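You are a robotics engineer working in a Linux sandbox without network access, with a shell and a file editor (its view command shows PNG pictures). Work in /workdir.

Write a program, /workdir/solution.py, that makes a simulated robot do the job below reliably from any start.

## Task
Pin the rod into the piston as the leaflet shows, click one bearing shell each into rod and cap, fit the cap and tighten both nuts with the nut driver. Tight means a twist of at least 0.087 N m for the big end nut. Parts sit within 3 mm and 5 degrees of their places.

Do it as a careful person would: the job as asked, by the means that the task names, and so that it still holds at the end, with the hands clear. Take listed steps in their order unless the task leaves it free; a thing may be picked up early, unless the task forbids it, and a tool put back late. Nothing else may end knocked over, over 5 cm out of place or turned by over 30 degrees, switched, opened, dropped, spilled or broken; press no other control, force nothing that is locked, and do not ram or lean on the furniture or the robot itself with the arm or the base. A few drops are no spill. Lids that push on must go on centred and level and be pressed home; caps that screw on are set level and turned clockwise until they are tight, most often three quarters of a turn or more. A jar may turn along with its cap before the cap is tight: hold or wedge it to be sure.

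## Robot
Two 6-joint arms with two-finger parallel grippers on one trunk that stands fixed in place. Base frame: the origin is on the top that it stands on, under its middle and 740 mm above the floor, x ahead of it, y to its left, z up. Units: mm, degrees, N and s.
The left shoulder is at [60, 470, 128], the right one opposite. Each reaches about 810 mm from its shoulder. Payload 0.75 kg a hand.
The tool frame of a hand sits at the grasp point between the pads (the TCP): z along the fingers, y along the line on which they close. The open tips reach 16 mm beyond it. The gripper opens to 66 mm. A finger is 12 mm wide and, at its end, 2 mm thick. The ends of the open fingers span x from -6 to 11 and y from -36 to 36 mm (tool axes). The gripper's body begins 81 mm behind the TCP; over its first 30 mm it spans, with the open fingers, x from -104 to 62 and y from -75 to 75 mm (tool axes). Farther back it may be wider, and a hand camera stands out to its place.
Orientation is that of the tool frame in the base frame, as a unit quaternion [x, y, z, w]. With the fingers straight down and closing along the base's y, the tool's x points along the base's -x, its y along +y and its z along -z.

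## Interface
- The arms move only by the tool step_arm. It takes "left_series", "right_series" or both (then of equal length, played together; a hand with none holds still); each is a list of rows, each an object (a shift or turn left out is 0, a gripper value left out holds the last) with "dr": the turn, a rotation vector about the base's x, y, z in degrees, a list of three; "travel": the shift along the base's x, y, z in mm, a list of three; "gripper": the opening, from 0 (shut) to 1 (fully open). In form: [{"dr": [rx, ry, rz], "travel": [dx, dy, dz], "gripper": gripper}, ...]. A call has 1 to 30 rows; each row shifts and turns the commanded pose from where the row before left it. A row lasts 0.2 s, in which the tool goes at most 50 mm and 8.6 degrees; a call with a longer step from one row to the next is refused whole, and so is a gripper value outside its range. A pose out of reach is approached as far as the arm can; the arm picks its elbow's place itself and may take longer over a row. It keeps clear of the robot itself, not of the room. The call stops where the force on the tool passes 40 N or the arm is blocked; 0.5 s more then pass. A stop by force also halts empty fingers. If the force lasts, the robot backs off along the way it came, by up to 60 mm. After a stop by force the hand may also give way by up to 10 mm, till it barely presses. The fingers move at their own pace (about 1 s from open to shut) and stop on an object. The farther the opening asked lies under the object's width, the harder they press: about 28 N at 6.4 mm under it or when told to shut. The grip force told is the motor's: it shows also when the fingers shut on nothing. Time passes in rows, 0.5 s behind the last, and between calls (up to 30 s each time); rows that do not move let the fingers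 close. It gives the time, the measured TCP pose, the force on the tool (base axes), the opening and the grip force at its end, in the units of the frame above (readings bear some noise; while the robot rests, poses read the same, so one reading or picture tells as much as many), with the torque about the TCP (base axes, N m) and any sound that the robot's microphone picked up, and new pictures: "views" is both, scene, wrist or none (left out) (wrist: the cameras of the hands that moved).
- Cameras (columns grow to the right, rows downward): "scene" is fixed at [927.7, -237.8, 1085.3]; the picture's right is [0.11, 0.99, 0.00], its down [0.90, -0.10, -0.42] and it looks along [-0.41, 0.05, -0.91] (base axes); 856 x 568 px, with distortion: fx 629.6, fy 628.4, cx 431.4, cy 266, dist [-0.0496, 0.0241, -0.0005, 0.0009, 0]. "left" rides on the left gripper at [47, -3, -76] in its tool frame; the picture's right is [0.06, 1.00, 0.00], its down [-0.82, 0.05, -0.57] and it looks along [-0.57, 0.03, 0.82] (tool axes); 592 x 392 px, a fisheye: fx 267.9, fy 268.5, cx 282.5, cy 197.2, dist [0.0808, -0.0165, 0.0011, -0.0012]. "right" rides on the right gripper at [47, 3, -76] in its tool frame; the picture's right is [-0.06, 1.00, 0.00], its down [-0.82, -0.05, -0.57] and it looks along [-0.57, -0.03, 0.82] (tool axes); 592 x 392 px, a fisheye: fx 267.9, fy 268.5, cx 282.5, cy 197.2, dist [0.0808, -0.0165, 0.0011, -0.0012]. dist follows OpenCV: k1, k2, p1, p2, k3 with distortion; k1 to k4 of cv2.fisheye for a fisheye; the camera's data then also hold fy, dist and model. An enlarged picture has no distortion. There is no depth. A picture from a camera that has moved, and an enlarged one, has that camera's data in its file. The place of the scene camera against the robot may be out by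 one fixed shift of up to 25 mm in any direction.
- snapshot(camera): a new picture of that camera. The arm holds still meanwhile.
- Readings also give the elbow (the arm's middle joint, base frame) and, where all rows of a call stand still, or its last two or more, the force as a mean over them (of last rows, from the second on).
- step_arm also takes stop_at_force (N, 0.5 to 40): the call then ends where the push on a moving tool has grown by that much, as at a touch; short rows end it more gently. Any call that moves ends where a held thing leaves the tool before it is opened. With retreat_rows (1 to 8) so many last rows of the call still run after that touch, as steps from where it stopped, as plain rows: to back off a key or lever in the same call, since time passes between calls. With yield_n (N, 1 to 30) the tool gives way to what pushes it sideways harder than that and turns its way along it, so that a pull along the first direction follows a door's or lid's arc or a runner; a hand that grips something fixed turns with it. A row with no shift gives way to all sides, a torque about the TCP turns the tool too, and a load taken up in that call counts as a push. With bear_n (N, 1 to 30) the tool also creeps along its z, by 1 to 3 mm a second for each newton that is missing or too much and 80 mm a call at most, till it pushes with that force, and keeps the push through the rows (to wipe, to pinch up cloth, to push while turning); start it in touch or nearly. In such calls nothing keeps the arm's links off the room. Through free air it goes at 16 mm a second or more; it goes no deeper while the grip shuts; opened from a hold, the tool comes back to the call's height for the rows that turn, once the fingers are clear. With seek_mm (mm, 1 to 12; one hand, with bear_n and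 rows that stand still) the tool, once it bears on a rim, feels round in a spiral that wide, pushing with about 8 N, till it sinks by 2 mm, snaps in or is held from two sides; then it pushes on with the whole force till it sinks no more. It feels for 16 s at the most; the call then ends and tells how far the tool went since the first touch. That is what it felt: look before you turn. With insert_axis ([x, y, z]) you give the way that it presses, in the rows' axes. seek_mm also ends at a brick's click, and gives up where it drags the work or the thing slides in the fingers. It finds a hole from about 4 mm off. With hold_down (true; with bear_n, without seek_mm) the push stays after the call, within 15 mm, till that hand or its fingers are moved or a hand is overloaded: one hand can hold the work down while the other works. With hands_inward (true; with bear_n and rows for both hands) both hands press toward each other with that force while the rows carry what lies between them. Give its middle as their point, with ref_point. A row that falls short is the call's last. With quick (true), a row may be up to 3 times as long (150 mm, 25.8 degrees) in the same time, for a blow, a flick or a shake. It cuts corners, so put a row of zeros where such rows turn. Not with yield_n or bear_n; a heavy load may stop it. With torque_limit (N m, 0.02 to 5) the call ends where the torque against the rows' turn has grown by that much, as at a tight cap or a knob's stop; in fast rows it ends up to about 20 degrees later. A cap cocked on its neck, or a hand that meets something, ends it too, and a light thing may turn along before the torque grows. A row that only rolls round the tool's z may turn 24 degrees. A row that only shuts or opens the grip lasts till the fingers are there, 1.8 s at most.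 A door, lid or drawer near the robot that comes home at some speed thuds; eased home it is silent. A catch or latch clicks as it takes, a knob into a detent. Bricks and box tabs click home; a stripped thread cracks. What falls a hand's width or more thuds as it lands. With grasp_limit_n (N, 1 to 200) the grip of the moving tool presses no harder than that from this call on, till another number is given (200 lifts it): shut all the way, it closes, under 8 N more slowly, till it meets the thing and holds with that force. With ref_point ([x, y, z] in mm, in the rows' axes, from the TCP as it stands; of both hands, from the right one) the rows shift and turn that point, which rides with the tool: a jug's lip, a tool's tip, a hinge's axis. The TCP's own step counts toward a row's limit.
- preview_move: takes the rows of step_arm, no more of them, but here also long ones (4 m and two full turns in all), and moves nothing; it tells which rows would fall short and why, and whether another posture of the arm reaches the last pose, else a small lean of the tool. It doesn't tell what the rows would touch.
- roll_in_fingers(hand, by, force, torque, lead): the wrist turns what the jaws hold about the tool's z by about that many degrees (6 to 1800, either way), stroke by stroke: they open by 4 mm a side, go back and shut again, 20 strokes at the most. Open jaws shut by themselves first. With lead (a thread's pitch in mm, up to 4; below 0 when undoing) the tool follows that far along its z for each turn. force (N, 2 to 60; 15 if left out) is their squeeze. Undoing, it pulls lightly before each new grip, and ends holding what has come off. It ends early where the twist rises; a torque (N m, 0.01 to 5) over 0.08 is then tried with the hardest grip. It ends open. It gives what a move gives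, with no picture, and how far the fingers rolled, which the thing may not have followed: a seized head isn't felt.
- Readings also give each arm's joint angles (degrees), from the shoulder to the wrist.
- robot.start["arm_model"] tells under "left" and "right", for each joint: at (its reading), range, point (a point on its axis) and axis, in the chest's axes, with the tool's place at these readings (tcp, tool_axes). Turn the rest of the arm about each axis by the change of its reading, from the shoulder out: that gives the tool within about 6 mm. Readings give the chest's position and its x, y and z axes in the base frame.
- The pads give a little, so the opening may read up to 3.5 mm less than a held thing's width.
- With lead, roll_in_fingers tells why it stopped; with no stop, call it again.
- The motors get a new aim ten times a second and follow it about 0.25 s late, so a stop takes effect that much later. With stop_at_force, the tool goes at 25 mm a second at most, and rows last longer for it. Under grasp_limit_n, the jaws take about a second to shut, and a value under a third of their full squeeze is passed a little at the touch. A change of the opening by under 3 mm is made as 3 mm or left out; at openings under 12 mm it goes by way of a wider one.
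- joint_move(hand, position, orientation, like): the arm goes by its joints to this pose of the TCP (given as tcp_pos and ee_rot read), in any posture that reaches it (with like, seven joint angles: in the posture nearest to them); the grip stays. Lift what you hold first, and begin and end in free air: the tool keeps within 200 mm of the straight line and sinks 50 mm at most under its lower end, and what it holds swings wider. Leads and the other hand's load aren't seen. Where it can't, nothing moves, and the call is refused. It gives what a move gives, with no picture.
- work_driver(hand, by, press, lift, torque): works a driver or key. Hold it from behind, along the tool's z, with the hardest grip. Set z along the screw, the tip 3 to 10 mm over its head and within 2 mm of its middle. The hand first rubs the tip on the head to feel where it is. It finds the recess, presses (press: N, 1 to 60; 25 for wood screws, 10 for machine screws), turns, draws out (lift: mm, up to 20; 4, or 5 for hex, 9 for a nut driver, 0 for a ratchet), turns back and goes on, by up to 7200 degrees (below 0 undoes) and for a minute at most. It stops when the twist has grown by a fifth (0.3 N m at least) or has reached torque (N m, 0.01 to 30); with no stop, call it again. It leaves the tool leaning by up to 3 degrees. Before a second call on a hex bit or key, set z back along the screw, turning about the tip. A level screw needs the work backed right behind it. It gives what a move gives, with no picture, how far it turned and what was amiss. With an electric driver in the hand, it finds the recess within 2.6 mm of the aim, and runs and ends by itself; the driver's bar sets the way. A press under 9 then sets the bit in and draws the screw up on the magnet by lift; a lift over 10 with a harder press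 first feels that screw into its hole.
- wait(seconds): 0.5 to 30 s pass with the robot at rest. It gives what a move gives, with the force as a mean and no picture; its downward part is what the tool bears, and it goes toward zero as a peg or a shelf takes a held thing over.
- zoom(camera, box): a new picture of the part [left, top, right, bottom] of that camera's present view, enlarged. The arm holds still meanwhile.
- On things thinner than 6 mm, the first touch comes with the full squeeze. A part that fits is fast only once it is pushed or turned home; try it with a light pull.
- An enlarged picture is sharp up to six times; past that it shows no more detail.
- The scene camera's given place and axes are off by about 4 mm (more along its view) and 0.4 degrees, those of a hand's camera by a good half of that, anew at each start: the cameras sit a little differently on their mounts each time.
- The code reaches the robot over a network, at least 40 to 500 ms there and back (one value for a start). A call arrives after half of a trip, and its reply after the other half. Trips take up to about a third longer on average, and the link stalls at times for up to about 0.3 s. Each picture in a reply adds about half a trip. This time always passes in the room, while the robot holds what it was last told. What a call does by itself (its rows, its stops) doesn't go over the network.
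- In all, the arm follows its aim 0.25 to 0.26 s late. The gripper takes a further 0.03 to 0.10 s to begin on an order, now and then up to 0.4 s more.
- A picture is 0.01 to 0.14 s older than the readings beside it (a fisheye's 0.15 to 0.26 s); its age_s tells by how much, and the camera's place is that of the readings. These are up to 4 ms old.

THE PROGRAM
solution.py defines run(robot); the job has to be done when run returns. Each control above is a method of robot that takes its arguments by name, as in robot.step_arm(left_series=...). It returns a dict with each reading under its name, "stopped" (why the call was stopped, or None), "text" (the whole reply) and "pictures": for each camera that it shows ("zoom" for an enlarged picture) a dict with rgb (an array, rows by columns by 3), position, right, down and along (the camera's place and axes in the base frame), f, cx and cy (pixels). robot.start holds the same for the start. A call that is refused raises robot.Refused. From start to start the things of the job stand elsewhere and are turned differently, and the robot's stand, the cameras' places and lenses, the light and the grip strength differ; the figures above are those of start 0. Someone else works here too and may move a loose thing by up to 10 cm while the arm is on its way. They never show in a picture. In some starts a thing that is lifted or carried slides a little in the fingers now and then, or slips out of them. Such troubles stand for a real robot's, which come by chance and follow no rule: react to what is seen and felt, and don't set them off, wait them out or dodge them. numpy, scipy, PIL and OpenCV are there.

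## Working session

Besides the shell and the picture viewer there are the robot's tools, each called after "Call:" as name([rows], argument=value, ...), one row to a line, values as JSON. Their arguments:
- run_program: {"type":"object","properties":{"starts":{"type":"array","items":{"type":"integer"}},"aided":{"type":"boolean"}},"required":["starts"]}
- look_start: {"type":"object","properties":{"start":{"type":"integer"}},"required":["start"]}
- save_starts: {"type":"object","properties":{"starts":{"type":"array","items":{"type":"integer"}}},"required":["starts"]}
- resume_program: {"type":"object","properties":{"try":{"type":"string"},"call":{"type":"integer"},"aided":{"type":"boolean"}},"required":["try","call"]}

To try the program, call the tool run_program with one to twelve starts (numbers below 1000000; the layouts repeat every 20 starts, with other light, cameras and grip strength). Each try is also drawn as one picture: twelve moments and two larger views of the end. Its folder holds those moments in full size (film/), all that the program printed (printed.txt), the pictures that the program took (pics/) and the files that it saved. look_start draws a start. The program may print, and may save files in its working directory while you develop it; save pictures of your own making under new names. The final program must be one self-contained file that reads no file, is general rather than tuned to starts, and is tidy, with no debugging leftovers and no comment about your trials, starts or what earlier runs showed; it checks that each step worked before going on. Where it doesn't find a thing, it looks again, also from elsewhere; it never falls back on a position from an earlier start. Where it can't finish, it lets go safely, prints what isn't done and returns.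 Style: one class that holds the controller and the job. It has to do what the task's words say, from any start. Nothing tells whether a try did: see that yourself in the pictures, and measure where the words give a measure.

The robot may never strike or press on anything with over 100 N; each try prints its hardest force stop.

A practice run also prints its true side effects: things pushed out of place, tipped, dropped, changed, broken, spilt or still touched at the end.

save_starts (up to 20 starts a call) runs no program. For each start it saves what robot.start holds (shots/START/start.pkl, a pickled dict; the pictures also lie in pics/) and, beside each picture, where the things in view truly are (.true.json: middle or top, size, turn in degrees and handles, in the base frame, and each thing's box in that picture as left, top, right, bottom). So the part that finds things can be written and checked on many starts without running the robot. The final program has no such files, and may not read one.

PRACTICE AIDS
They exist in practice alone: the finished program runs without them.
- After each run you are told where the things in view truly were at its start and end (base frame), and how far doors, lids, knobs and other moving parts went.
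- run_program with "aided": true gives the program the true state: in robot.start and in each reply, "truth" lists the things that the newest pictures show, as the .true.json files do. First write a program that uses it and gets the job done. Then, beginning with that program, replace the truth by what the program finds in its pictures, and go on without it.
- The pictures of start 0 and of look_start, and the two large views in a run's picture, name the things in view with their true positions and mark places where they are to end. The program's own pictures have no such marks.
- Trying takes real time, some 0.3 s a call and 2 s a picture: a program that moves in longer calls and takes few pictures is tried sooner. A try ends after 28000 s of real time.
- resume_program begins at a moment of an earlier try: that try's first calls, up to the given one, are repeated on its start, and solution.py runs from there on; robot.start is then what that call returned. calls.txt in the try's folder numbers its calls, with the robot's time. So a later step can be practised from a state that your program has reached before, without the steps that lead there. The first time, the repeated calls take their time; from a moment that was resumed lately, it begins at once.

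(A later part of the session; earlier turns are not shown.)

```bash
cd /workdir; sed -n 1,420p src/e_job.py
```

```text
# ---------------------------------------------------------------- the job

NUTS = ("nut 1", "nut 2")
PARTS = ("piston", "rod", "pin", "cap", "shell 1", "shell 2", "driver", *NUTS)
HOME_DOUBTS = {"piston": spread((0.3, 0.3, 0.1), (0.1, 0.1, 1)), "rod": spread((0.7, 0.7, 0.2), (0.4, 0.4, 1.5)),
               "pin": spread((1.5, 0.2, 0.2), (0.01, 0.2, 0.2)), "cap": spread((0.8, 0.8, 0.2), (1, 0.3, 1.5)),
               "shell 1": spread((0.8, 0.3, 0.3), (6, 1, 1)), "shell 2": spread((0.8, 0.3, 0.3), (6, 1, 1)),
               "driver": spread((0.5, 0.5, 0.1), (0.7, 0.7, 5))}
ARM_DOUBTS = {"base": spread((15, 15, 3), (0.4, 0.4, 1)), "joints": spread((1, 0.6, 0.6), (3.5, 2.2, 3.5)),
              "rest": spread(0.4, (0.17, 0.17, 0.3)), "camera": spread(2.2, 0.2)}
PARKING = {"left": np.array([-25.0, -20, 90, 0, 100, 0]), "right": np.array([25.0, -20, 90, 0, 100, 0])}
LEAST_MOVES = np.array([0.12, 0.15, 0.25, 0.45, 0.3, 0.45])
MOVE_NOISE = spread(0.45, 0.13)
FRICTION_DOUBT = np.diag([0.01, 0.04, 0.04, 0.04, 0.04, 0.04, 0.03, 0.05, 0.06, 0.04, 0.04, 0.04]) ** 2
LIMIT = 60  # what costs more than this is not tried
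TWIST_GRIP = 10  # N; on the six-sided handle this carries well over the twist that makes a nut tight
HALVES, SIXTHS = spin(2, [0, 180]), spin(2, range(0, 360, 60))
FINGERTIPS = np.array([PAD + [0, 8, 0], PAD - [0, 8, 0], PAD - 15 * Z])


class Unfinished(Exception):
    """A step could not be done."""


def hand_poses(point, tilt, heading, roll=0, depth=5):
    """Poses of the tool whose pads have the point so deep between them, for each tilt from straight down."""
    out = spin(2, heading) @ spin(1, 180 - np.asarray(tilt, float)) @ spin(2, roll) @ pose(depth * Z - PAD)
    out[..., :3, 3] += point
    return out


def grips(width, gap, points, tilts, headings, depth=3, turns=(np.eye(4),), mirror=False, avoid=None, rolls=(0, 180),
          cost=0, final=False):
    """Ways to hold a thing, in its own frame: how wide it is there, how far to open and the poses of the tool.

    Those that come near the boxes to avoid cost more. A final grip can put the thing in its place.
    """
    poses = np.array([hand_poses(*choice, depth) for choice in itertools.product(points, tilts, headings, rolls)])
    if mirror:
        poses = np.r_[poses, np.diag([1, -1, 1, 1]) @ poses @ np.diag([1, -1, 1, 1])]
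    poses = (np.reshape(turns, (-1, 1, 4, 4)) @ poses).reshape(-1, 4, 4)
    room = np.full(len(poses), 2) if avoid is None else clearance(poses, hand_body(gap), obstacles([(np.eye(4), avoid)]), 2)
    return Record(width=width, gap=gap, depth=depth, final=final, poses=poses, costs=cost + short_of(room, 2, 0.6))


def only(grip, poses, costs):
    """The same kind of grip at just these poses."""
    return Record(**dict(vars(grip), poses=poses, costs=costs))


def handling(name, boxes):
    """How a part is handled: its final grips, and the relay grips that get it from where it lies into one of those.

    A part with rests is put down in one of them in between; the others pass from hand to hand, leaning so far.
    """
    final, relay = functools.partial(grips, final=True), grips
    lean, rests, lying = 180, [], HALVES @ inv(ON_SIDE)
    if name == "piston":
        finals = [final(4.2, 12, [(-16.8, -28.3, 61.5)], (50, 52, 54, 56), [-29], 3, HALVES, True, rolls=[0])]
        relays = [*finals, relay(58, 66, [(0, -9, 56)], range(-20, 71, 10), [90], 3, HALVES, cost=1),
                  relay(18, 29, [(x, -9, 56) for x in (-20, 20)], range(0, 51, 10), [90], 3, HALVES, avoid=boxes, cost=5)]
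        rests = RESTS["piston"]
    elif name == "rod":
        finals = [final(21, 30, [(0, 0, z) for z in (-56, -63, -70, -84)], [*range(45, 81, 5), *range(90, 131, 10)],
                        (0, 180), avoid=boxes)]
        relays = [relay(20, 29, [(0, -7, -30), (0, -14, -27)], range(10, 41, 5), [90], 4, HALVES, avoid=boxes), *finals]
        lean = 10
    elif name == "pin":
        rolls, leans = spin(0, range(0, 360, 30)), spin(0, range(-20, 21, 5))[:, None] @ HALVES
        finals = [final(18, 25, [(23.5, 0, 0)], range(20, 56, 5), [180], 5.5, rolls)]
        relays = [relay(18, 25, [(0, 0, 0), (3, 0, 0)], range(5, 46, 5), [0], depth, leans, cost=6 - depth) for depth in (6, 3)]
        relays += [relay(18, 25, [(-22, 0, 0)], range(20, 56, 10), [0], 5.5, rolls),
                   relay(56, 64, [(0, 0, 0)], range(0, 56, 5), (90, -90), 3, cost=3)]
        lean = 90
    elif name == "cap":
        finals = [final(20, 30, [(0, -28.5, -12)], range(-30, 211, 5), [90], 3, HALVES, avoid=boxes)]
        relays = [*finals, relay(24, 34, [(-12, y, 2) for y in (-31, 31)], range(0, 51, 10), (90, -90), 3, lying)]
    elif name == "driver":
        turns = spin(2, range(0, 360, 30))
        finals = [final(30.5, 44, [(0, 0, 52), (0, 0, 58)], (55, 60, 65), [0], 9, turns, rolls=[0])]
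        relays = [relay(30.5, gap, [(0, 0, 54), (0, 0, 84)], range(50, 131, 16), [0], depth, spin(2, range(0, 360, 15)), cost=8 - depth)
                  for gap, depth in ((44, 8), (38, 3.5))]
        lean = 40
    elif name in NUTS:
        finals = [final(10, 18, [(0, 0, 7)], (44, 46, 48), [90], 2, SIXTHS, rolls=[0])]
        relays = [relay(10, 18, [(0, 0, 7)], range(0, 46, 5), [90], 2, SIXTHS),
                  relay(11.5, 19, [(0, 0, 5)], (40, 45, 50), [0], 0, HALVES, cost=5),
                  relay(9, 17, [(4.5, 0, 2)], range(0, 46, 5), (90, -90), 2, inv(ON_SIDE))]
        rests = RESTS["nut"]
    else:
        finals = [final(20.4, 30, [(0, -21.1, -2.5)], range(0, 76, 5), [90], 3.5, HALVES),
                  final(47, 53, [(x, 0, -2) for x in (-4, -8)], range(10, 61, 5), [0], 3.5, HALVES)]
        relays = [*finals, relay(20.4, 30, [(0, 0, -22.3)], range(130, 231, 10), [90], 6),
                  relay(2.5, 14, [(-22.3, 0, 4)], range(0, 51, 10), (90, -90), 3, spin(0, range(-60, 61, 20))[:, None] @ lying)]
        lean = 60
    return Record(finals=finals, relays=relays, lean=lean, rests=[T for T, _ in rests])


def pokes(point, way, tilts, headings):
    """Ways to press on a point of a thing with the shut fingertips, whose foremost corner then lies there."""
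    out = grips(0, 0, [(0, 0, 0)], tilts, headings, -0.7)
    corners = out.poses[:, :3, 0] * 4.9
    out.poses[:, :3, 3] += point - corners * np.sign(corners @ way)[:, None]
    return out


def slanted_poses(place, gap, angles):
    """For rows of heading, tilt, side tilt and roll, the tool's poses round a nut at a place, just clear of the ground."""
    out = spin(2, angles[:, 0]) @ spin(1, 180 - angles[:, 1]) @ spin(0, angles[:, 2]) @ spin(2, angles[:, 3])
    up = out[:, 2, :3]
    out[:, :3, 3] = place - np.einsum("nij,nj->ni", out[:, :3, :3], PAD - 1.5 * Z - 4 * up * X)
    out[:, 2, 3] = place[2] + 1.3 - (up * (PAD - np.sign(up) * [4.9, gap / 2 + 0.4, 0])).sum(1)
    return out


def skewed_poses(poses, depth, angles):
    """These poses of the tool, turned between the pads by rows of angles: about the vertical, then its own y and x."""
    out = poses @ pose(PAD - depth * Z) @ spin(1, angles[:, 1]) @ spin(0, angles[:, 2])
    out[:, :, :3] = spin(2, angles[:, 0]) @ out[:, :, :3]
    return out @ pose(depth * Z - PAD)


def clash(first, first_poses, second, second_poses):
    """How much each pair of grips on one thing gets in each other's way, also while one hand comes or goes."""
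    boxes, cost = obstacles([(np.eye(4), hand_boxes(first.gap))]), 0
    for leaving, coming, want in ((0, 0, 6), (0, 40, 10), (35, 0, 10)):
        relative = np.linalg.inv(backed(first_poses, leaving))[:, None] @ backed(second_poses, coming)
        cost += short_of(clearance(relative, hand_body(second.gap), boxes, want), want, want / 4)
    return cost.reshape(len(first_poses), -1)


def grounded(grip, rest):
    """How much each pose of a grip is hindered by the ground on which the thing lies in this rest."""
    return short_of(clearance(rest @ grip.poses, hand_body(grip.gap), obstacles([(np.eye(4), GROUND_BOXES[0])]), 3), 3, 0.8)


def between_pads(held, scale=1.0):
    """The doubt about a thing that the fingers hold at this pose."""
    C = carried(inv(pose(PAD - 4 * Z)) @ held)
    return C @ spread((0.7, 0.2, 0.7), (1.2, 2.5, 0.8)) @ C.T * scale ** 2


def in_world(doubt, T):
    """A doubt that is told in the world's axes, in those of a thing at this pose."""
    C = carried(pose(turn=turn_of(T)))
    return C @ doubt @ C.T


def backed(T, distance):
    """The pose of a tool that has backed away along its fingers."""
    return T @ pose(-distance * Z)


def screwed(angle):
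    """The move of a nut that is turned clockwise by so many degrees."""
    return pose(-angle / 360 * PITCH * Z, -angle * Z)


def eased(count):
    """About so many shares of a way, up to 1, that start and end gently."""
    share = np.linspace(0, 1, int(count) + 2)[1:]
    return share - 0.12 * np.sin(2 * np.pi * share)


def short_of(have, want, scale):
    return (np.maximum(want - have, 0) / scale) ** 2


class PistonJob:
    """Drives the two arms and builds the piston and rod."""

    def __init__(self, robot):
        self.robot = robot
        self.lenses = robot.start["pictures"]
        self.models = {"board": board_model(), "leaflet": leaflet_model(), "piston": piston_model(), "rod": rod_model(),
                       "pin": pin_model(), "cap": cap_model(), "shell 1": shell_model(), "shell 2": shell_model(),
                       "driver": driver_model(), "nut 1": nut_model(), "nut 2": nut_model()}
        self.handling = {name: handling(name, self.models[name].boxes) for name in PARTS}
        self.things = {name: Record(pose=pose(place), parent=None, shape=self.models[name].shape)
                       for name, place in {"board": (0, 0, 0), **HOMES}.items()}
        self.lost, self.clicks, self.backdrop = set(), 0, None
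        doubts = {**dict.fromkeys((*PARTS, "scene camera"), spread(1, 1)), **HOME_DOUBTS,
                  **{f"{side} {key}": doubt for side in SIDES for key, doubt in ARM_DOUBTS.items()}}
        self.slots = {name: slice(6 * k, 6 * k + 6) for k, name in enumerate(doubts)}
        self.doubt = block_diag(*doubts.values())
        self.arms = {}
        for side in SIDES:
            posture = read_posture(robot.start, side)
            self.arms[side] = Record(posture=posture, command=tool_pose(side, posture - sag(posture)), base=np.eye(4),
                                     offsets=np.zeros(6), rest=np.zeros(6), bias=np.zeros(6), play=np.zeros(6),
                                     friction_doubt=FRICTION_DOUBT, grip=None, snags=[])
            self.things[side] = Record(pose=np.eye(4), parent=None, shape=None)
            self.things[side + " camera"] = Record(pose=CAMERA_MOUNTS[side], parent=side, shape=None)
        self.take_in(robot.start)

    # ------------------------------------------------------------ what is known, and how well

    def take_in(self, reply):
        """Notes the readings of a reply, and whether the fingers still hold what they took."""
        self.clicks += "snap" in (reply.get("heard") or "")
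        for side, arm in self.arms.items():
            self.note_posture(side, read_posture(reply, side))
            arm.gap = reply[side + "_finger_gap"]
            self.things[side].shape = hand_shape(round(arm.gap))
        for side, arm in self.arms.items():
            name = self.load(side)
            if name and arm.gap < 0.45 * arm.grip.width:
                self.put(name, self.where(name), spread(1, 1))
                self.miss_thing(name, "slipped out of the fingers")
        return reply

    def check(self, holds, complaint):
        if not holds:
            raise Unfinished(complaint)

    def miss_thing(self, name, how):
        self.lost.add(name)
        raise Unfinished(f"the {name} {how}")

    def note_posture(self, side, posture):
        """What the arm's model leaves unexplained is forgotten as the arm moves on."""
        arm = self.arms[side]
        kept = np.exp(-norm((posture - arm.posture) * LEVERS) / 200)
        self.forget(side + " rest", kept, ARM_DOUBTS["rest"])
        arm.posture, arm.rest = posture, arm.rest * kept
        kept = kept ** 0.25
        arm.bias, arm.play = arm.bias * kept, arm.play * kept
        arm.friction_doubt = kept ** 2 * arm.friction_doubt + (1 - kept ** 2) * FRICTION_DOUBT
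        self.things[side].pose = self.true_pose(side, posture)

    def forget(self, name, kept, doubt):
        slot = self.slots[name]
        self.doubt[slot] *= kept
        self.doubt[:, slot] *= kept
        self.doubt[slot, slot] += (1 - kept ** 2) * doubt

    def true_pose(self, side, posture):
        arm = self.arms[side]
        return arm.base @ tool_pose(side, posture + arm.offsets) @ pose(*arm.rest.reshape(2, 3))

    def posture(self, side, T):
        """The readings at which the tool truly has this pose."""
        arm = self.arms[side]
        return posture_for(side, inv(arm.base) @ T @ inv(pose(*arm.rest.reshape(2, 3)))) - arm.offsets

    def where(self, name):
        return world_pose(self.things, name)

    def holder(self, name):
        """The hand that carries a thing, or None."""
        return next((side for side in SIDES if side in lineage(self.things, name)), None)

    def load(self, side):
        """The part that a hand's fingers hold, or None."""
        return next((name for name in PARTS if name in self.things and self.things[name].parent == side), None)

    def offset(self, name, T):
        """The shift and the turn by which a thing is off a pose, in that pose's axes."""
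        return twist_of(inv(T) @ self.where(name)).reshape(2, 3)

    def near(self, name, places, shift, turn):
        """Whether a thing is within so many mm and degrees of one of these places."""
        offsets = np.array([self.offset(name, T) for T in np.reshape(places, (-1, 4, 4))])
        return (np.linalg.norm(offsets, axis=2) < [shift, turn]).all(1).any()

    def root(self, name):
        """The part that a thing is built onto, or the thing itself."""
        return [link for link in lineage(self.things, name) if link not in SIDES][-1]

    def twist_rows(self, name):
        """How the twist of a thing or a tool depends on all that is in doubt."""
        rows = np.zeros((6, len(self.doubt)))
        if name in SIDES:
            posture = self.arms[name].posture + self.arms[name].offsets
            rows[:, self.slots[name + " base"]] = carried(tool_pose(name, posture))
            rows[:, self.slots[name + " joints"]] = jacobian(name, posture)
            name += " rest"
        rows[:, self.slots[name]] = np.eye(6)
        return rows

    def learn(self, result):
        """Takes in what a fit found out about its free things."""
        rows = np.concatenate([self.twist_rows(name) for name in result.poses])
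        prior = rows @ self.doubt @ rows.T
        gain = np.linalg.solve(prior, rows @ self.doubt).T
        self.doubt = self.doubt - gain @ (prior - result.covariance) @ gain.T
        self.doubt = (self.doubt + self.doubt.T) / 2
        step = {name: (gain @ result.twists)[slot] for name, slot in self.slots.items()}
        for name in set(step) & set(self.things):
            self.things[name].pose = self.things[name].pose @ pose(*step[name].reshape(2, 3))
        for side, arm in self.arms.items():
            arm.base = arm.base @ pose(*step[side + " base"].reshape(2, 3))
            arm.offsets, arm.rest = arm.offsets + step[side + " joints"], arm.rest + step[side + " rest"]
            self.things[side].pose = self.true_pose(side, arm.posture)

    def put(self, name, T, doubt, parent=None):
        """Notes that a thing has this pose on its parent, or in the world."""
        self.things[name] = Record(pose=T, parent=parent, shape=self.models[name].shape if name in self.models else None)
        slot = self.slots[name]
        self.doubt[slot], self.doubt[:, slot] = 0, 0
        self.doubt[slot, slot] = doubt

    def unsettle(self, name, doubt):
        """Notes that a thing may have shifted."""
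        self.doubt[self.slots[name], self.slots[name]] += doubt

    def jolt(self, shift, turn):
        """Notes that the board may have slid, which moves both arms and the scene camera in its frame."""
        rows = np.zeros((len(self.doubt), 6))
        rows[self.slots["scene camera"]] = carried(self.where("scene camera"))
        for side, arm in self.arms.items():
            rows[self.slots[side + " base"]] = carried(arm.base)
        self.doubt += rows @ spread((shift, shift, 0), (0, 0, turn)) @ rows.T

    def rattle(self, name, place, doubt, kept):
        """Notes that a thing may have shifted within its play round a place, or that place turned by half a turn."""
        T = self.things[name].pose
        place = place @ spin(2, 180 * (T[:3, 0] @ place[:3, 0] < 0))
        self.things[name].pose = place @ pose(*kept * twist_of(inv(place) @ T).reshape(2, 3))
        self.forget(name, kept, doubt)

    # ------------------------------------------------------------ looking

    def find_board(self, view):
        """Searches the whole scene picture for the board."""
        camera, before = camera_pose(view.picture), self.things.get("scene camera")
        things = {name: self.things[name] for name in ("board", *HOMES) if name == "board" or not before}
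        found = []
        for board, _ in search_plane(view.picture, camera, things["board"].shape, np.eye(4), np.arange(280, 700, 10),
                                     np.arange(-240, 241, 10), np.arange(-75, 76, 3), 3, 4):
            things["scene camera"] = Record(pose=inv(board) @ camera, parent=None, shape=None)
            C = carried(things["scene camera"].pose)
            found.append(fit([view], things, ["scene camera"], C @ spread(12, (0.4, 0.4, 2)) @ C.T + spread(1, 0.3), set(things)))
        best = max(found, key=lambda result: result.score)
        self.check(best.match["board"][0] > 0.4, "the parts board is not to be seen")
        slide = flattened(best.poses["scene camera"] @ inv(before.pose if before else camera))
        for side, arm in self.arms.items():
            arm.base = slide @ arm.base
            self.things[side].pose = self.true_pose(side, arm.posture)
        if before:
            before.pose = slide @ before.pose
        else:
            self.put("scene camera", best.poses["scene camera"], 4 * best.covariance)

    def follow_board(self):
        """Learns from the scene camera how far the board has slid."""
        view = self.view("scene")
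        self.jolt(5, 1)
        result = self.match([view], (), ("board",), 3)
        if result.share < 0.55:
            self.find_board(view)
            result = self.match([view], (), ("board",), 3)
        self.learn(result)
        self.recognise([self.view("scene", box_points(np.array([(-90, 90, -170, 170, 0, 160)]), 999))], (), least=0.5)

    def find_leaflet(self, view):
        """Finds the leaflet, which stands where the elbows pass."""
        things = {name: self.things[name] for name in ("board", "scene camera")}
        found, C, shape = [], carried(LEAFLET_LEAN), self.models["leaflet"].shape
        for T, _ in search_plane(view.picture, self.where("scene camera"), shape, LEAFLET_LEAN, np.arange(-500, -180, 8),
                                 np.arange(-300, 301, 8), np.arange(-40, 41, 2), 2, 6):
            things["leaflet"] = Record(pose=T, parent=None, shape=shape)
            found.append(fit([view], things, ["leaflet"], C @ spread((6, 6, 0.5), (0.1, 0.1, 1.5)) @ C.T, {"leaflet"}))
        T = max(found, key=lambda result: result.score).poses["leaflet"]
        self.things["leaflet"] = Record(pose=inv(self.where("scene camera")) @ T, parent="scene camera", shape=shape)

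    def nut_spots(self, view, known):
        """The places where a view shows brass, the clearest first, but not that of the known nuts."""
        camera = self.where(view.carrier)
        spots = [(score, place) for ground in (BOARD_TOP, 0) for score, place in brass_spots(view.picture, camera, ground + 5)
                 if ground_at(place) == ground]
        taken, places = [self.where(name)[:3, 3] for name in known], []
        for _, place in sorted(spots, key=lambda spot: -spot[0]):
            if all(norm(np.cross(unit(place - camera[:3, 3]), other - place)) > 22 for other in taken + places):
                places.append(place - 5 * Z)
        return places

    def spot_nuts(self, view):
        """Notes roughly where the nuts lie that are not known yet."""
        missing = [name for name in NUTS if name not in self.things]
        for name, place in zip(missing, missing and self.nut_spots(view, set(NUTS) - set(missing))):
            self.put(name, pose(place), spread((3, 3, 0.1), (0.1, 0.1, 15)))

    def find_mount(self, side, picture):
        """Learns from the hand's own fingers where its camera sits."""
        camera = side + " camera"
        things = {side: Record(pose=np.eye(4), parent=None, shape=finger_lines(self.arms[side].gap)),
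                  camera: self.things[camera]}
        slot = self.slots[camera]
        result = fit([Record(picture=picture, carrier=camera, mount=np.eye(4))], things, [camera],
                     self.doubt[slot, slot], {side}, tries=100)
        if result.match[side][0] > 0.7:
            self.learn(result)
            self.unsettle(camera, spread(0.12, 0.02))

    def pause(self):
        """Lets the arms come to rest, since pictures are older than the readings."""
        self.take_in(self.robot.wait(seconds=0.5))

    def view(self, camera, points=None):
        """A new picture of a camera, enlarged on these points of the world."""
        lens = self.lenses[camera]
        if points is None:
            picture = self.robot.snapshot(camera=camera)["pictures"][camera]
            picture = straightened(picture) if camera == "scene" else picture
        else:
            size = np.array(lens["rgb"].shape[1::-1])
            pixels = project(lens, apply(inv(self.where(camera + " camera")), points)).clip(0, size)
            half = np.maximum(np.ptp(pixels, axis=0).max() / 2 + 6, size / 12 if camera == "scene" else 55)
            half = np.minimum(half, size / 2 if camera == "scene" else 170)
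            middle = ((pixels.min(0) + pixels.max(0)) / 2).clip(half, size - half)
            box = np.r_[middle - half, middle + half].round().astype(int).tolist()
            picture = self.robot.zoom(camera=camera, box=box)["pictures"]["zoom"]
        return Record(picture=picture, carrier=camera + " camera", mount=np.eye(4))

    def body(self, name):
        return bundled(box_points(self.models[name].boxes, 9), 0.0)
```

```bash
cd /workdir; sed -n 420,830p src/e_job.py
```

```text
    def corners(self, name):
        return apply(self.where(name), box_points(self.models[name].boxes, 999))

    def match(self, views, names, marks, seeds):
        """Fits the named things, and the cameras to the marks; the share tells how well the worst of them shows."""
        seen = [*names, *(view.carrier for view in views)]
        free = list(dict.fromkeys(link for name in seen for link in lineage(self.things, name)))
        rows = np.concatenate([self.twist_rows(name) for name in free])
        prior, best = rows @ self.doubt @ rows.T, None
        for seed in range(seeds):
            result = fit(views, self.things, free, prior, {*names, *marks}, seed)
            best = result if best is None or result.score > best.score else best
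            met = np.array([best.match.get(name, (0, 0)) for name in names or marks])
            best.share = met[:, 0].min() if names else met[:, 1].sum() / max(sum(met[:, 1] / met[:, 0].clip(0.01)), 1)
            if best.share > 0.75:
                break
        return best

    def recognise(self, views, names, marks=("board",), least=0.6):
        """Learns from the views if the named things all show as they should; returns those that do not."""
        for name in set(map(self.root, names)):
            self.unsettle(name, spread(0.06, 0.06))
        result = self.match(views, names, marks, 6)
        if result.share > least:
            self.learn(result)
        return [name for name in names if result.match.get(name, (0, 0))[0] <= least]

    def rediscover(self, views, name, poses, doubt, parent=None, least=0.66):
        """Tries these poses for a thing, and takes the best if it shows as it should."""
        things, known, found = dict(self.things), self.doubt.copy(), []
        for T in poses:
            self.put(name, T, doubt(T), parent)
            found.append((self.match(views, [name], ("board",), 1), T))
        found = [(result, T) for result, T in found if result.share > least and result.match[name][1] > 30]
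        if found:
            result, T = max(found, key=lambda pair: pair[0].share * np.sqrt(pair[0].match[name][1]))
            self.put(name, T, doubt(T), parent)
            self.learn(result)
            self.unsettle(name, doubt(T) / 4)
        else:
            self.things, self.doubt = things, known
        return bool(found)

    def find_in_hand(self, name):
        """Looks for a thing that has slid or turned between the pads."""
        side, held = self.things[name].parent, self.things[name].pose
        tool, corners = self.things[side].pose, apply(held, box_points(self.models[name].boxes, 999))
        reach = min(np.ptp(corners, axis=0).max() / 2.5, 20)
        box = np.array([corners.min(0) - reach, corners.max(0) + reach]).clip((-45, -35, -15), (45, 35, 45))
        view = self.view(side, apply(tool, box_points(box.T.reshape(1, 6), 99)))
        plane, slides = pose(PAD - 4 * Z, (90, 0, 0)), np.linspace(-reach, reach, 41)
        found = search_plane(view.picture, inv(plane) @ self.things[side + " camera"].pose, self.models[name].shape,
                             inv(plane) @ held, slides, slides, np.arange(-60, 61, 3), 2, 12,
                             [(self.things[side].shape, inv(plane))])
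        sunk = [pose(-share * reach * tool[2, :3] * [1, 0, 1]) @ held for share in (0, 0.25, 0.5)]
        return self.rediscover([view], name, sunk + [plane @ T for T, _ in found], lambda T: between_pads(T, 2), side)

    def look(self, cameras, names, points=None, marks=("board",), turns=()):
        """Takes enlarged pictures of the named things and learns where they are; tells whether they were there.

        The first of them may also have turned about its z by one of the turns.
        """
        self.pause()
        points = np.concatenate([self.corners(name) for name in names]) if points is None else points
        views = [self.view(camera, points) for camera in cameras]
        self.find_turn(views, names, marks, turns)
        astray = self.recognise(views, names, marks)
        if not astray:
            return True
        camera = views[0].carrier
        expected = {name: inv(self.where(camera)) @ self.where(name) for name in names}
        self.follow_board()
        for name in set(map(self.root, astray)):
            if self.things[name].parent in SIDES:
                self.find_in_hand(name)
            else:
                self.unsettle(name, spread(1.2, 1.5))
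        for name, T in expected.items():
            self.check(self.near(name, self.where(camera) @ T, 12, 12), f"the {name} has moved")
        self.find_turn(views, names, marks, turns)
        return not self.recognise(views, names, marks)

    def find_turn(self, views, names, marks, turns):
        """Gives the first of the named things that one of the turns about its z which suits the views best."""
        thing, scores = self.things[names[0]], {}
        T = thing.pose
        for turn in turns:
            thing.pose = T @ spin(2, turn)
            scores[turn] = self.match(views, names, marks, 1).score
        thing.pose = T @ spin(2, max(scores, key=scores.get, default=0))

    def search(self, view, name, place, reach):
        """Looks in a view for a part that rests on the board or the table within reach of a place."""
        camera, shape, step = self.where(view.carrier), self.models[name].shape, reach / 22
        xs, ys = place[:2, None] + np.arange(-22, 23) * step
        tolerance = int(np.clip(round(0.5 * step * view.picture["f"] / norm(camera[:3, 3] - place)), 1, 6))
        last, found = self.where(name) if name in self.things else np.eye(4), []
        for ground in {ground_at((x, y)) for x in xs[::11] for y in ys[::11]}:
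            for rest, period in RESTS[name.split()[0]]:
                size = np.linalg.norm(apply(rest, shape.points)[:, :2], axis=1).max()
                yaws = np.arange(-period / 2, period / 2, np.clip(np.degrees(step / size), 3, 10))
                yaws += turn_of(flattened(last @ inv(rest)))[2]
                found += [(score, T) for T, score in search_plane(view.picture, camera, shape, pose(ground * Z) @ rest, xs, ys, yaws, tolerance, 4)
                          if ground_at(apply(T @ inv(rest), 0 * Z)) == ground]
        poses = [T for _, T in sorted(found, key=lambda pair: -pair[0])[:10]]
        flat = spread((step + 0.7, step + 0.7, 0.2), (0.3, 0.3, 5))
        return self.rediscover([view], name, poses, functools.partial(in_world, flat), least=0.7)

    def guess_poses(self, view, name, place):
        """The few poses, turned any way, at which a part near a place suits a view best; their depth is unsure."""
        camera, last, found = self.where(view.carrier), self.where(name), []
        known = [(thing.shape, self.where(other)) for other, thing in self.things.items()
                 if thing.shape is not None and name not in lineage(self.things, other)]
        doubt = spread(3, 5) + block_diag(144 * np.outer(*[unit(camera[:3, 3] - place)] * 2), np.zeros((3, 3)))
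        for T in search_space(view.picture, camera, self.models[name].shape, place, 85, 30, known):
            self.put(name, T, in_world(doubt, T))
            result = self.match([view], [name], ("board",), 1)
            if result.share > 0.52:
                T = min(result.poses[name] @ HALVES, key=lambda T: norm(turn_of(inv(last) @ T)))
                found.append((result.share * np.sqrt(result.match[name][1]), T))
        self.put(name, last, spread(1, 1))
        return [T for _, T in sorted(found, key=lambda pair: -pair[0])[:4]]

    # ------------------------------------------------------------ moving

    def play(self, side, commands, gaps=(), **options):
        """Sends commanded postures as rows, some with a new gap; returns the last reply, early if a call was stopped."""
        arm, rows, gaps = self.arms[side], [], dict(gaps)
        for k, T in enumerate(tool_pose(side, np.array(commands))):
            travel, turn = T[:3, 3] - arm.command[:3, 3], turn_of(T @ inv(arm.command))
            count = int(max(norm(travel) / 48, norm(turn) / 8.3) / (3 if options.get("quick") else 1)) + 1
            travel, turn = np.round(travel / count, 1), np.round(turn / count, 2)
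            still = norm(travel) < 0.15 and norm(turn) < 0.025
            rows += [{} if still else {"travel": travel.tolist(), "dr": turn.tolist()} for _ in range(count)]
            if gaps.get(k) is not None:
                rows[-count]["gripper"] = float(np.clip(gaps[k] / 66, 0, 1))
            if not still:
                arm.command = pose(arm.command[:3, 3] + count * travel, turn_of(pose(turn=count * turn) @ arm.command))
        for part in np.array_split(rows, -(-len(rows) // 30)):
            reply = self.take_in(self.robot.step_arm(**{side + "_series": list(part)}, **options))
            if reply["stopped"]:
                arm.command = tool_pose(side, arm.posture)
                break
        return reply

    def holding(self, side, posture):
        """The command that just holds the arm and its load in a posture."""
        command = posture - sag(posture) + self.arms[side].bias
        for name, (weight, height) in LOADS.items():
            if self.holder(name) == side:
                middle = apply(inv(self.things[side].pose) @ self.where(name), height * Z)
                command += give(side, posture, weight * tool_pose(side, posture)[2, :3], middle)
        return command

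    def commands(self, side, way):
        """The commands that bring the joints to these postures in turn, in spite of their sag and friction."""
        arm = self.arms[side]
        moves = np.diff(np.r_[[arm.posture], way], axis=0)
        rest = np.array([self.holding(side, posture) for posture in way])
        return rest + np.sign(moves) * (slack(way, moves) + arm.play)

    def adapt(self, side, aim, moves):
        """Learns about sag and friction from how near a move through free air came to its aim."""
        arm, back = self.arms[side], np.linalg.inv(jacobian(side, aim))
        noise = back @ MOVE_NOISE @ back.T + np.diag(np.where(np.abs(moves) > 0.5 * LEAST_MOVES, 0.02, 0.15) ** 2)
        rows = np.c_[np.eye(6), np.diag(np.sign(moves))]
        gain = np.linalg.solve(rows @ arm.friction_doubt @ rows.T + noise, rows @ arm.friction_doubt).T
        step = gain @ (aim - arm.posture).clip(-1, 1)
        arm.bias, arm.play = arm.bias + step[:6], arm.play + step[6:]
        arm.friction_doubt = arm.friction_doubt - gain @ rows @ arm.friction_doubt + 0.03 * FRICTION_DOUBT

    def follow(self, side, corners, step, **options):
        """Goes through these postures at about step mm a row, easing in and out."""
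        corners = np.array([self.arms[side].posture, *corners])
        lengths = np.r_[0, np.cumsum(np.linalg.norm(np.diff(corners, axis=0) * LEVERS, axis=1))]
        share = eased(lengths[-1] / step * 1.3)
        way = np.array([np.interp(share * lengths[-1], lengths, joint) for joint in corners.T]).T
        return self.play(side, self.commands(side, way), **options)

    def command(self, side, posture):
        """Gives the joints a new command close to the last; this is more exact than rows are."""
        arm, T = self.arms[side], tool_pose(side, posture)
        if joint_room(posture, JOINT_ENDS) > 0:
            try:
                like = np.insert(posture * JOINT_SIGNS[side], 2, 0).tolist()
                reply = self.take_in(self.robot.joint_move(hand=side, position=T[:3, 3].tolist(), like=like,
                                                           orientation=Rotation.from_matrix(T[:3, :3]).as_quat().tolist()))
                arm.command = tool_pose(side, arm.posture) if reply["stopped"] else T
                return reply
            except self.robot.Refused:
                pass
        return self.play(side, np.linspace(posture_for(side, arm.command), posture, 3)[1:], yield_n=30)

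    def move(self, side, goal, push=None):
        """A short, straight move of the tool to a pose, through free air or with a push (N) on what it meets."""
        now, aim = self.arms[side].posture, self.posture(side, goal)
        aim[3::2] = np.clip(now + (aim - now + 180) % 360 - 180, *JOINT_ENDS.T)[3::2]
        self.check(np.abs(aim - now).max() < 50, f"the {side} arm would have to swing round")
        lead = 0 if push is None else give(side, aim, push @ goal[:3, :3])
        reply = self.command(side, self.commands(side, aim[None])[0] + lead)
        if push is None:
            self.check(not reply["stopped"], f"the {side} hand met something")
            self.adapt(side, aim, aim - now)
        return reply

    def glide(self, side, goal, step=12, push=None):
        """Goes straight to a pose in short moves, which keep closer to the line than a long one does."""
        start = self.things[side].pose
        twist = twist_of(inv(start) @ goal).reshape(2, 3)
        count = int(norm(twist[0]) / step) + 1
        for k in range(count):
            self.move(side, start @ pose(*twist * (k + 1) / count), push)

    def shove(self, side, goal, way, force, most, step=2.5):
        """Pushes on along a way to a pose, harder while that sticks; returns how far the tool stayed behind."""
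        def behind():
            return (goal - self.things[side].pose)[:3, 3] @ way

        while behind() > 0.8 and force <= most:
            rest = max(behind() - step, 0)
            self.move(side, pose(-rest * way) @ goal, force * way)
            force = max(force + np.clip(0.7 * (behind() - rest), -1, 2), 0)
        return behind()

    def widest_arc(self, sides, centre, tools, gap, without):
        """The longest clockwise stroke round the z of a centre: the hand, its first pose on the centre and the angle."""
        turns, arcs = spin(2, np.arange(0, -360, -5)), []
        for side, T in itertools.product(sides, tools):
            poses = centre @ turns @ T
            cost, postures = self.strain(side, poses, gap, without), self.posture(side, poses)
            good = (cost < 3.5) & (np.abs(postures - np.roll(postures, 1, 0)).max(1) < 25)
            for k in np.nonzero(good)[0]:
                count = int(np.cumprod(np.roll(good, -k)[:25]).sum())
                arcs.append((count - np.roll(cost, -k)[:count].mean(), side, turns[k] @ T, 5.0 * (count - 1)))
        self.check(arcs, "no hand has room to turn there")
        return max(arcs, key=lambda arc: arc[0])[1:]

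    def orbit(self, side, centre, T, angle, step, sink=0):
        """The postures in which the tool swings clockwise round a stud from its pose T on that, and sinks so much on top."""
        return self.posture(side, np.array([centre @ pose(-share * sink * Z) @ screwed(share * angle) @ T
                                            for share in eased(abs(angle) / step)]))

    def stroke(self, side, centre, T, angle, force, wide):
        """Shuts the fingers, swings them round and down a stud, opens them and swings back; returns their gap while shut."""
        way = self.orbit(side, centre, T, angle, 17, 3.5)
        way = np.r_[way, way[-2::-1], [self.posture(side, centre @ T)]]
        out, back = np.split(self.commands(side, way), 2)
        arm = self.arms[side]
        stopped = self.play(side, [posture_for(side, arm.command), *out], {0: 20}, grasp_limit_n=force)["stopped"]
        gap = arm.gap
        if stopped:
            self.bear(side)
        self.play(side, [posture_for(side, arm.command), *back], {0: wide}, quick=True, grasp_limit_n=200)
        return gap

    def bear(self, side, push=0 * Z, point=PAD):
        """Lets the arm rest where it is, or push from there with a point of the tool."""
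        arm = self.arms[side]
        lead = give(side, arm.posture, push @ self.things[side].pose[:3, :3], point)
        return self.command(side, self.holding(side, arm.posture) + lead)

    def miss(self, side, goal, points):
        """How far these points of the tool are, in the world, from where they are at the goal."""
        return apply(self.things[side].pose, points) - apply(goal, points)

    def settle(self, side, goal, way, tolerance=0.5, points=FINGERTIPS, tries=5):
        """Comes to a pose along a way, again and again till the points lie close to their places across that way."""
        arm, way = self.arms[side], unit(way)
        for attempt in range(tries):
            aim = self.posture(side, goal)
            moves = aim - self.posture(side, pose(-3 * way) @ goal)
            moves = np.where(moves < 0, -1, 1) * np.maximum(np.abs(moves), LEAST_MOVES)
            if attempt or (goal - self.things[side].pose)[:3, 3] @ way < 5:
                self.move(side, self.true_pose(side, aim - moves))
            self.move(side, goal)
            miss = self.miss(side, goal, points)
            miss = np.linalg.norm(miss - 0.6 * np.outer(miss @ way, way), axis=1).max()
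            if miss < tolerance * (1 + 0.12 * attempt):
                break
        return miss

    def fingers(self, side, gap):
        """Opens or shuts the fingers; returns their gap."""
        self.take_in(self.robot.step_arm(**{side + "_series": [{"gripper": float(np.clip(gap / 66, 0, 1))}]},
                                         grasp_limit_n=200))
        return self.arms[side].gap

    # ------------------------------------------------------------ keeping clear

    def surroundings(self, side, without=()):
        """The boxes that this arm has to keep out of."""
        other, base = OTHER[side], self.arms[side].base
        placed = [(self.where(name), self.models[name].boxes) for name in self.things if name in self.models
                  and self.holder(name) != side and not set(without) & set(lineage(self.things, name))]
        placed += [(base, ROOM_BOXES), (base @ pose(SHOULDERS[other]), FOOT_BOXES)]
        if "ground" not in without:
            placed.append((np.eye(4), GROUND_BOXES))
        if other not in without:
            placed += self.arm_boxes(other, self.arms[other].posture)
        return obstacles(placed)

    def arm_boxes(self, side, posture):
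        arm = self.arms[side]
        placed = [(arm.base @ T, boxes) for T, boxes in zip(links(side, posture + arm.offsets), ARM_BOXES)]
        return placed + [(self.true_pose(side, posture), hand_boxes(arm.gap))]

    def travel(self, side, goal, gap=None, margin=20):
        """Goes to a pose or a posture through free air; the fingers change their gap as it sets out."""
        arm, boxes = self.arms[side], self.surroundings(side)
        bodies = [(np.eye(4), hand_body(round(arm.gap)), 0 if gap is None else 0.2)]
        bodies += [] if gap is None else [(np.eye(4), hand_body(round(gap)), 0)]
        bodies += [(inv(self.things[side].pose) @ self.where(name), self.body(name), 0)
                   for name in PARTS if name in self.things and self.holder(name) == side]

        def level(postures):
            """The piston hangs by the rim of its skirt, so it has to stay upright."""
            if self.load(side) != "piston" or not arm.grip.final:
                return postures
            held = self.things["piston"].pose
            return self.posture(side, flattened(self.true_pose(side, postures) @ held, 1) @ inv(held))

        def room(postures):
            postures = level(postures)
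            tools, gone = self.true_pose(side, postures), np.linalg.norm((postures - arm.posture) * LEVERS, axis=1)
            return np.min([clearance(tools @ T, body, boxes, margin + 1) + fading * gone for T, body, fading in bodies]
                          + [arm_clearance(side, postures + arm.offsets, arm.base, boxes, margin + 1),
                             15 * joint_room(postures, JOINT_ENDS)], 0)

        goal = goal if goal.ndim == 1 else self.posture(side, goal)
        path = room(goal[None])[0] > 0.5 and (plan_path(arm.posture, goal, room, margin)
                                              or plan_path(arm.posture, goal, room, margin / 3))
        arm.snags += [goal] * (0 if path else 10)
        self.check(path, f"there is no free way for the {side} arm")
        way = level(np.concatenate([between(a, b, 14) for a, b in zip(path, path[1:])]))
        stopped = self.follow(side, way, 30 if self.load(side) else 45, gaps={0: gap})["stopped"]
        self.check(not stopped and norm((arm.posture - goal) * LEVERS) < 40, f"the {side} arm did not get to its goal")
        if self.load(side):
            self.unsettle(self.load(side), in_world(spread((0.2, 0.2, 1.2), 0.3), self.where(self.load(side))))

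    def park(self, side):
        if norm(self.arms[side].posture - PARKING[side]) > 5:
            self.travel(side, PARKING[side], margin=30)

    def strain(self, side, poses, gap, without=(), want=3, limit=LIMIT, ends=JOINT_RANGE):
        """How awkward each pose of the tool is: near the end of a joint's range, near something, or where it failed before."""
        arm, boxes = self.arms[side], self.surroundings(side, (OTHER[side], *without))
        postures = self.posture(side, poses)
        room = joint_room(postures, ends)
        cost = short_of(room, 30, 30) + short_of(room, 9, 5) + short_of(room, 1, 0.15) + short_of(poses[:, 2, 0], 0, 1)
        for snag in arm.snags:
            cost += 3 * (np.linalg.norm((postures - snag) * LEVERS, axis=1) < 40)
        near = cost < limit
        if near.any():
            cost[near] += short_of(clearance(poses[near], hand_body(gap), boxes, want), want, want / 3.75)
            near = cost < limit
        if near.any():
            room = arm_clearance(side, postures[near] + arm.offsets, arm.base, boxes, 18)
            cost[near] += short_of(room, 18, 6) + short_of(room, 3, 0.5)
        return cost

    def viewpoint(self, side, spot, distance, swing=0, roll=0):
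        """A pose from which a hand's camera sees a spot, and how awkward or hidden it is."""
        dice, out = np.random.default_rng(1), spot - apply(self.arms[side].base, SHOULDERS[side])
        heading = np.degrees(np.arctan2(out[1], out[0])) + swing + dice.normal(0, 12, 200)
        poses = hand_poses(spot, dice.uniform(15, 60, 200), heading, roll) @ pose((distance / 3, 0, -distance))
        boxes, ahead = self.surroundings(side), apply(inv(poses[0]), spot)
        cost = self.strain(side, poses, 66) + short_of(clearance(poses, hand_body(66), boxes, 45), 45, 8)
        sight = np.linspace(CAMERA_MOUNTS[side][:3, 3], ahead, 32)
        for short in (15, 50):
            cost += 8 * (clearance(poses, bundled(sight[np.linalg.norm(sight - ahead, axis=1) > short], 6.0), boxes, 1) < 0)
        return poses[cost.argmin()], cost.min()

    def look_over(self, spot, distance):
        """Brings a free hand's camera to where it sees a spot; returns the hand, or None if neither gets there."""
        choices = [(*self.viewpoint(side, spot, distance, swing, roll), side)
                   for side in SIDES if not self.load(side) for swing in (0, -40, 40) for roll in (0, -100, 100)]
        T, cost, side = min(choices, key=lambda choice: choice[1])
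        if cost < 45:
            self.park(OTHER[side])
            self.travel(side, T, gap=66, margin=30)
            self.orient(side)
            return side

    def orient(self, side):
        """Learns from a wide view of the board where a hand truly is; returns that view."""
        self.pause()
        view = self.view(side)
        self.unsettle(side + " rest", 3 * ARM_DOUBTS["rest"])
        self.recognise([view], (), ("board", *(name for name in set(HOMES) - self.lost if self.at_home(name))))
        return view

    def at_home(self, name):
        return name in HOMES and norm(self.where(name)[:3, 3] - HOMES[name]) < 8

    def calibrate(self, side):
        """Learns how the arm's readings are off, from a few views of the board."""
        spot = np.array([-20, 60 if side == "left" else -60, 70])
        for distance, swing, roll in ((230, 0, 0), (200, 35, 30), (170, -35, -30), (150, 0, 0)):
            self.travel(side, self.viewpoint(side, spot, distance, swing, roll)[0], margin=35)
            self.spot_nuts(self.orient(side))
        self.park(side)
```

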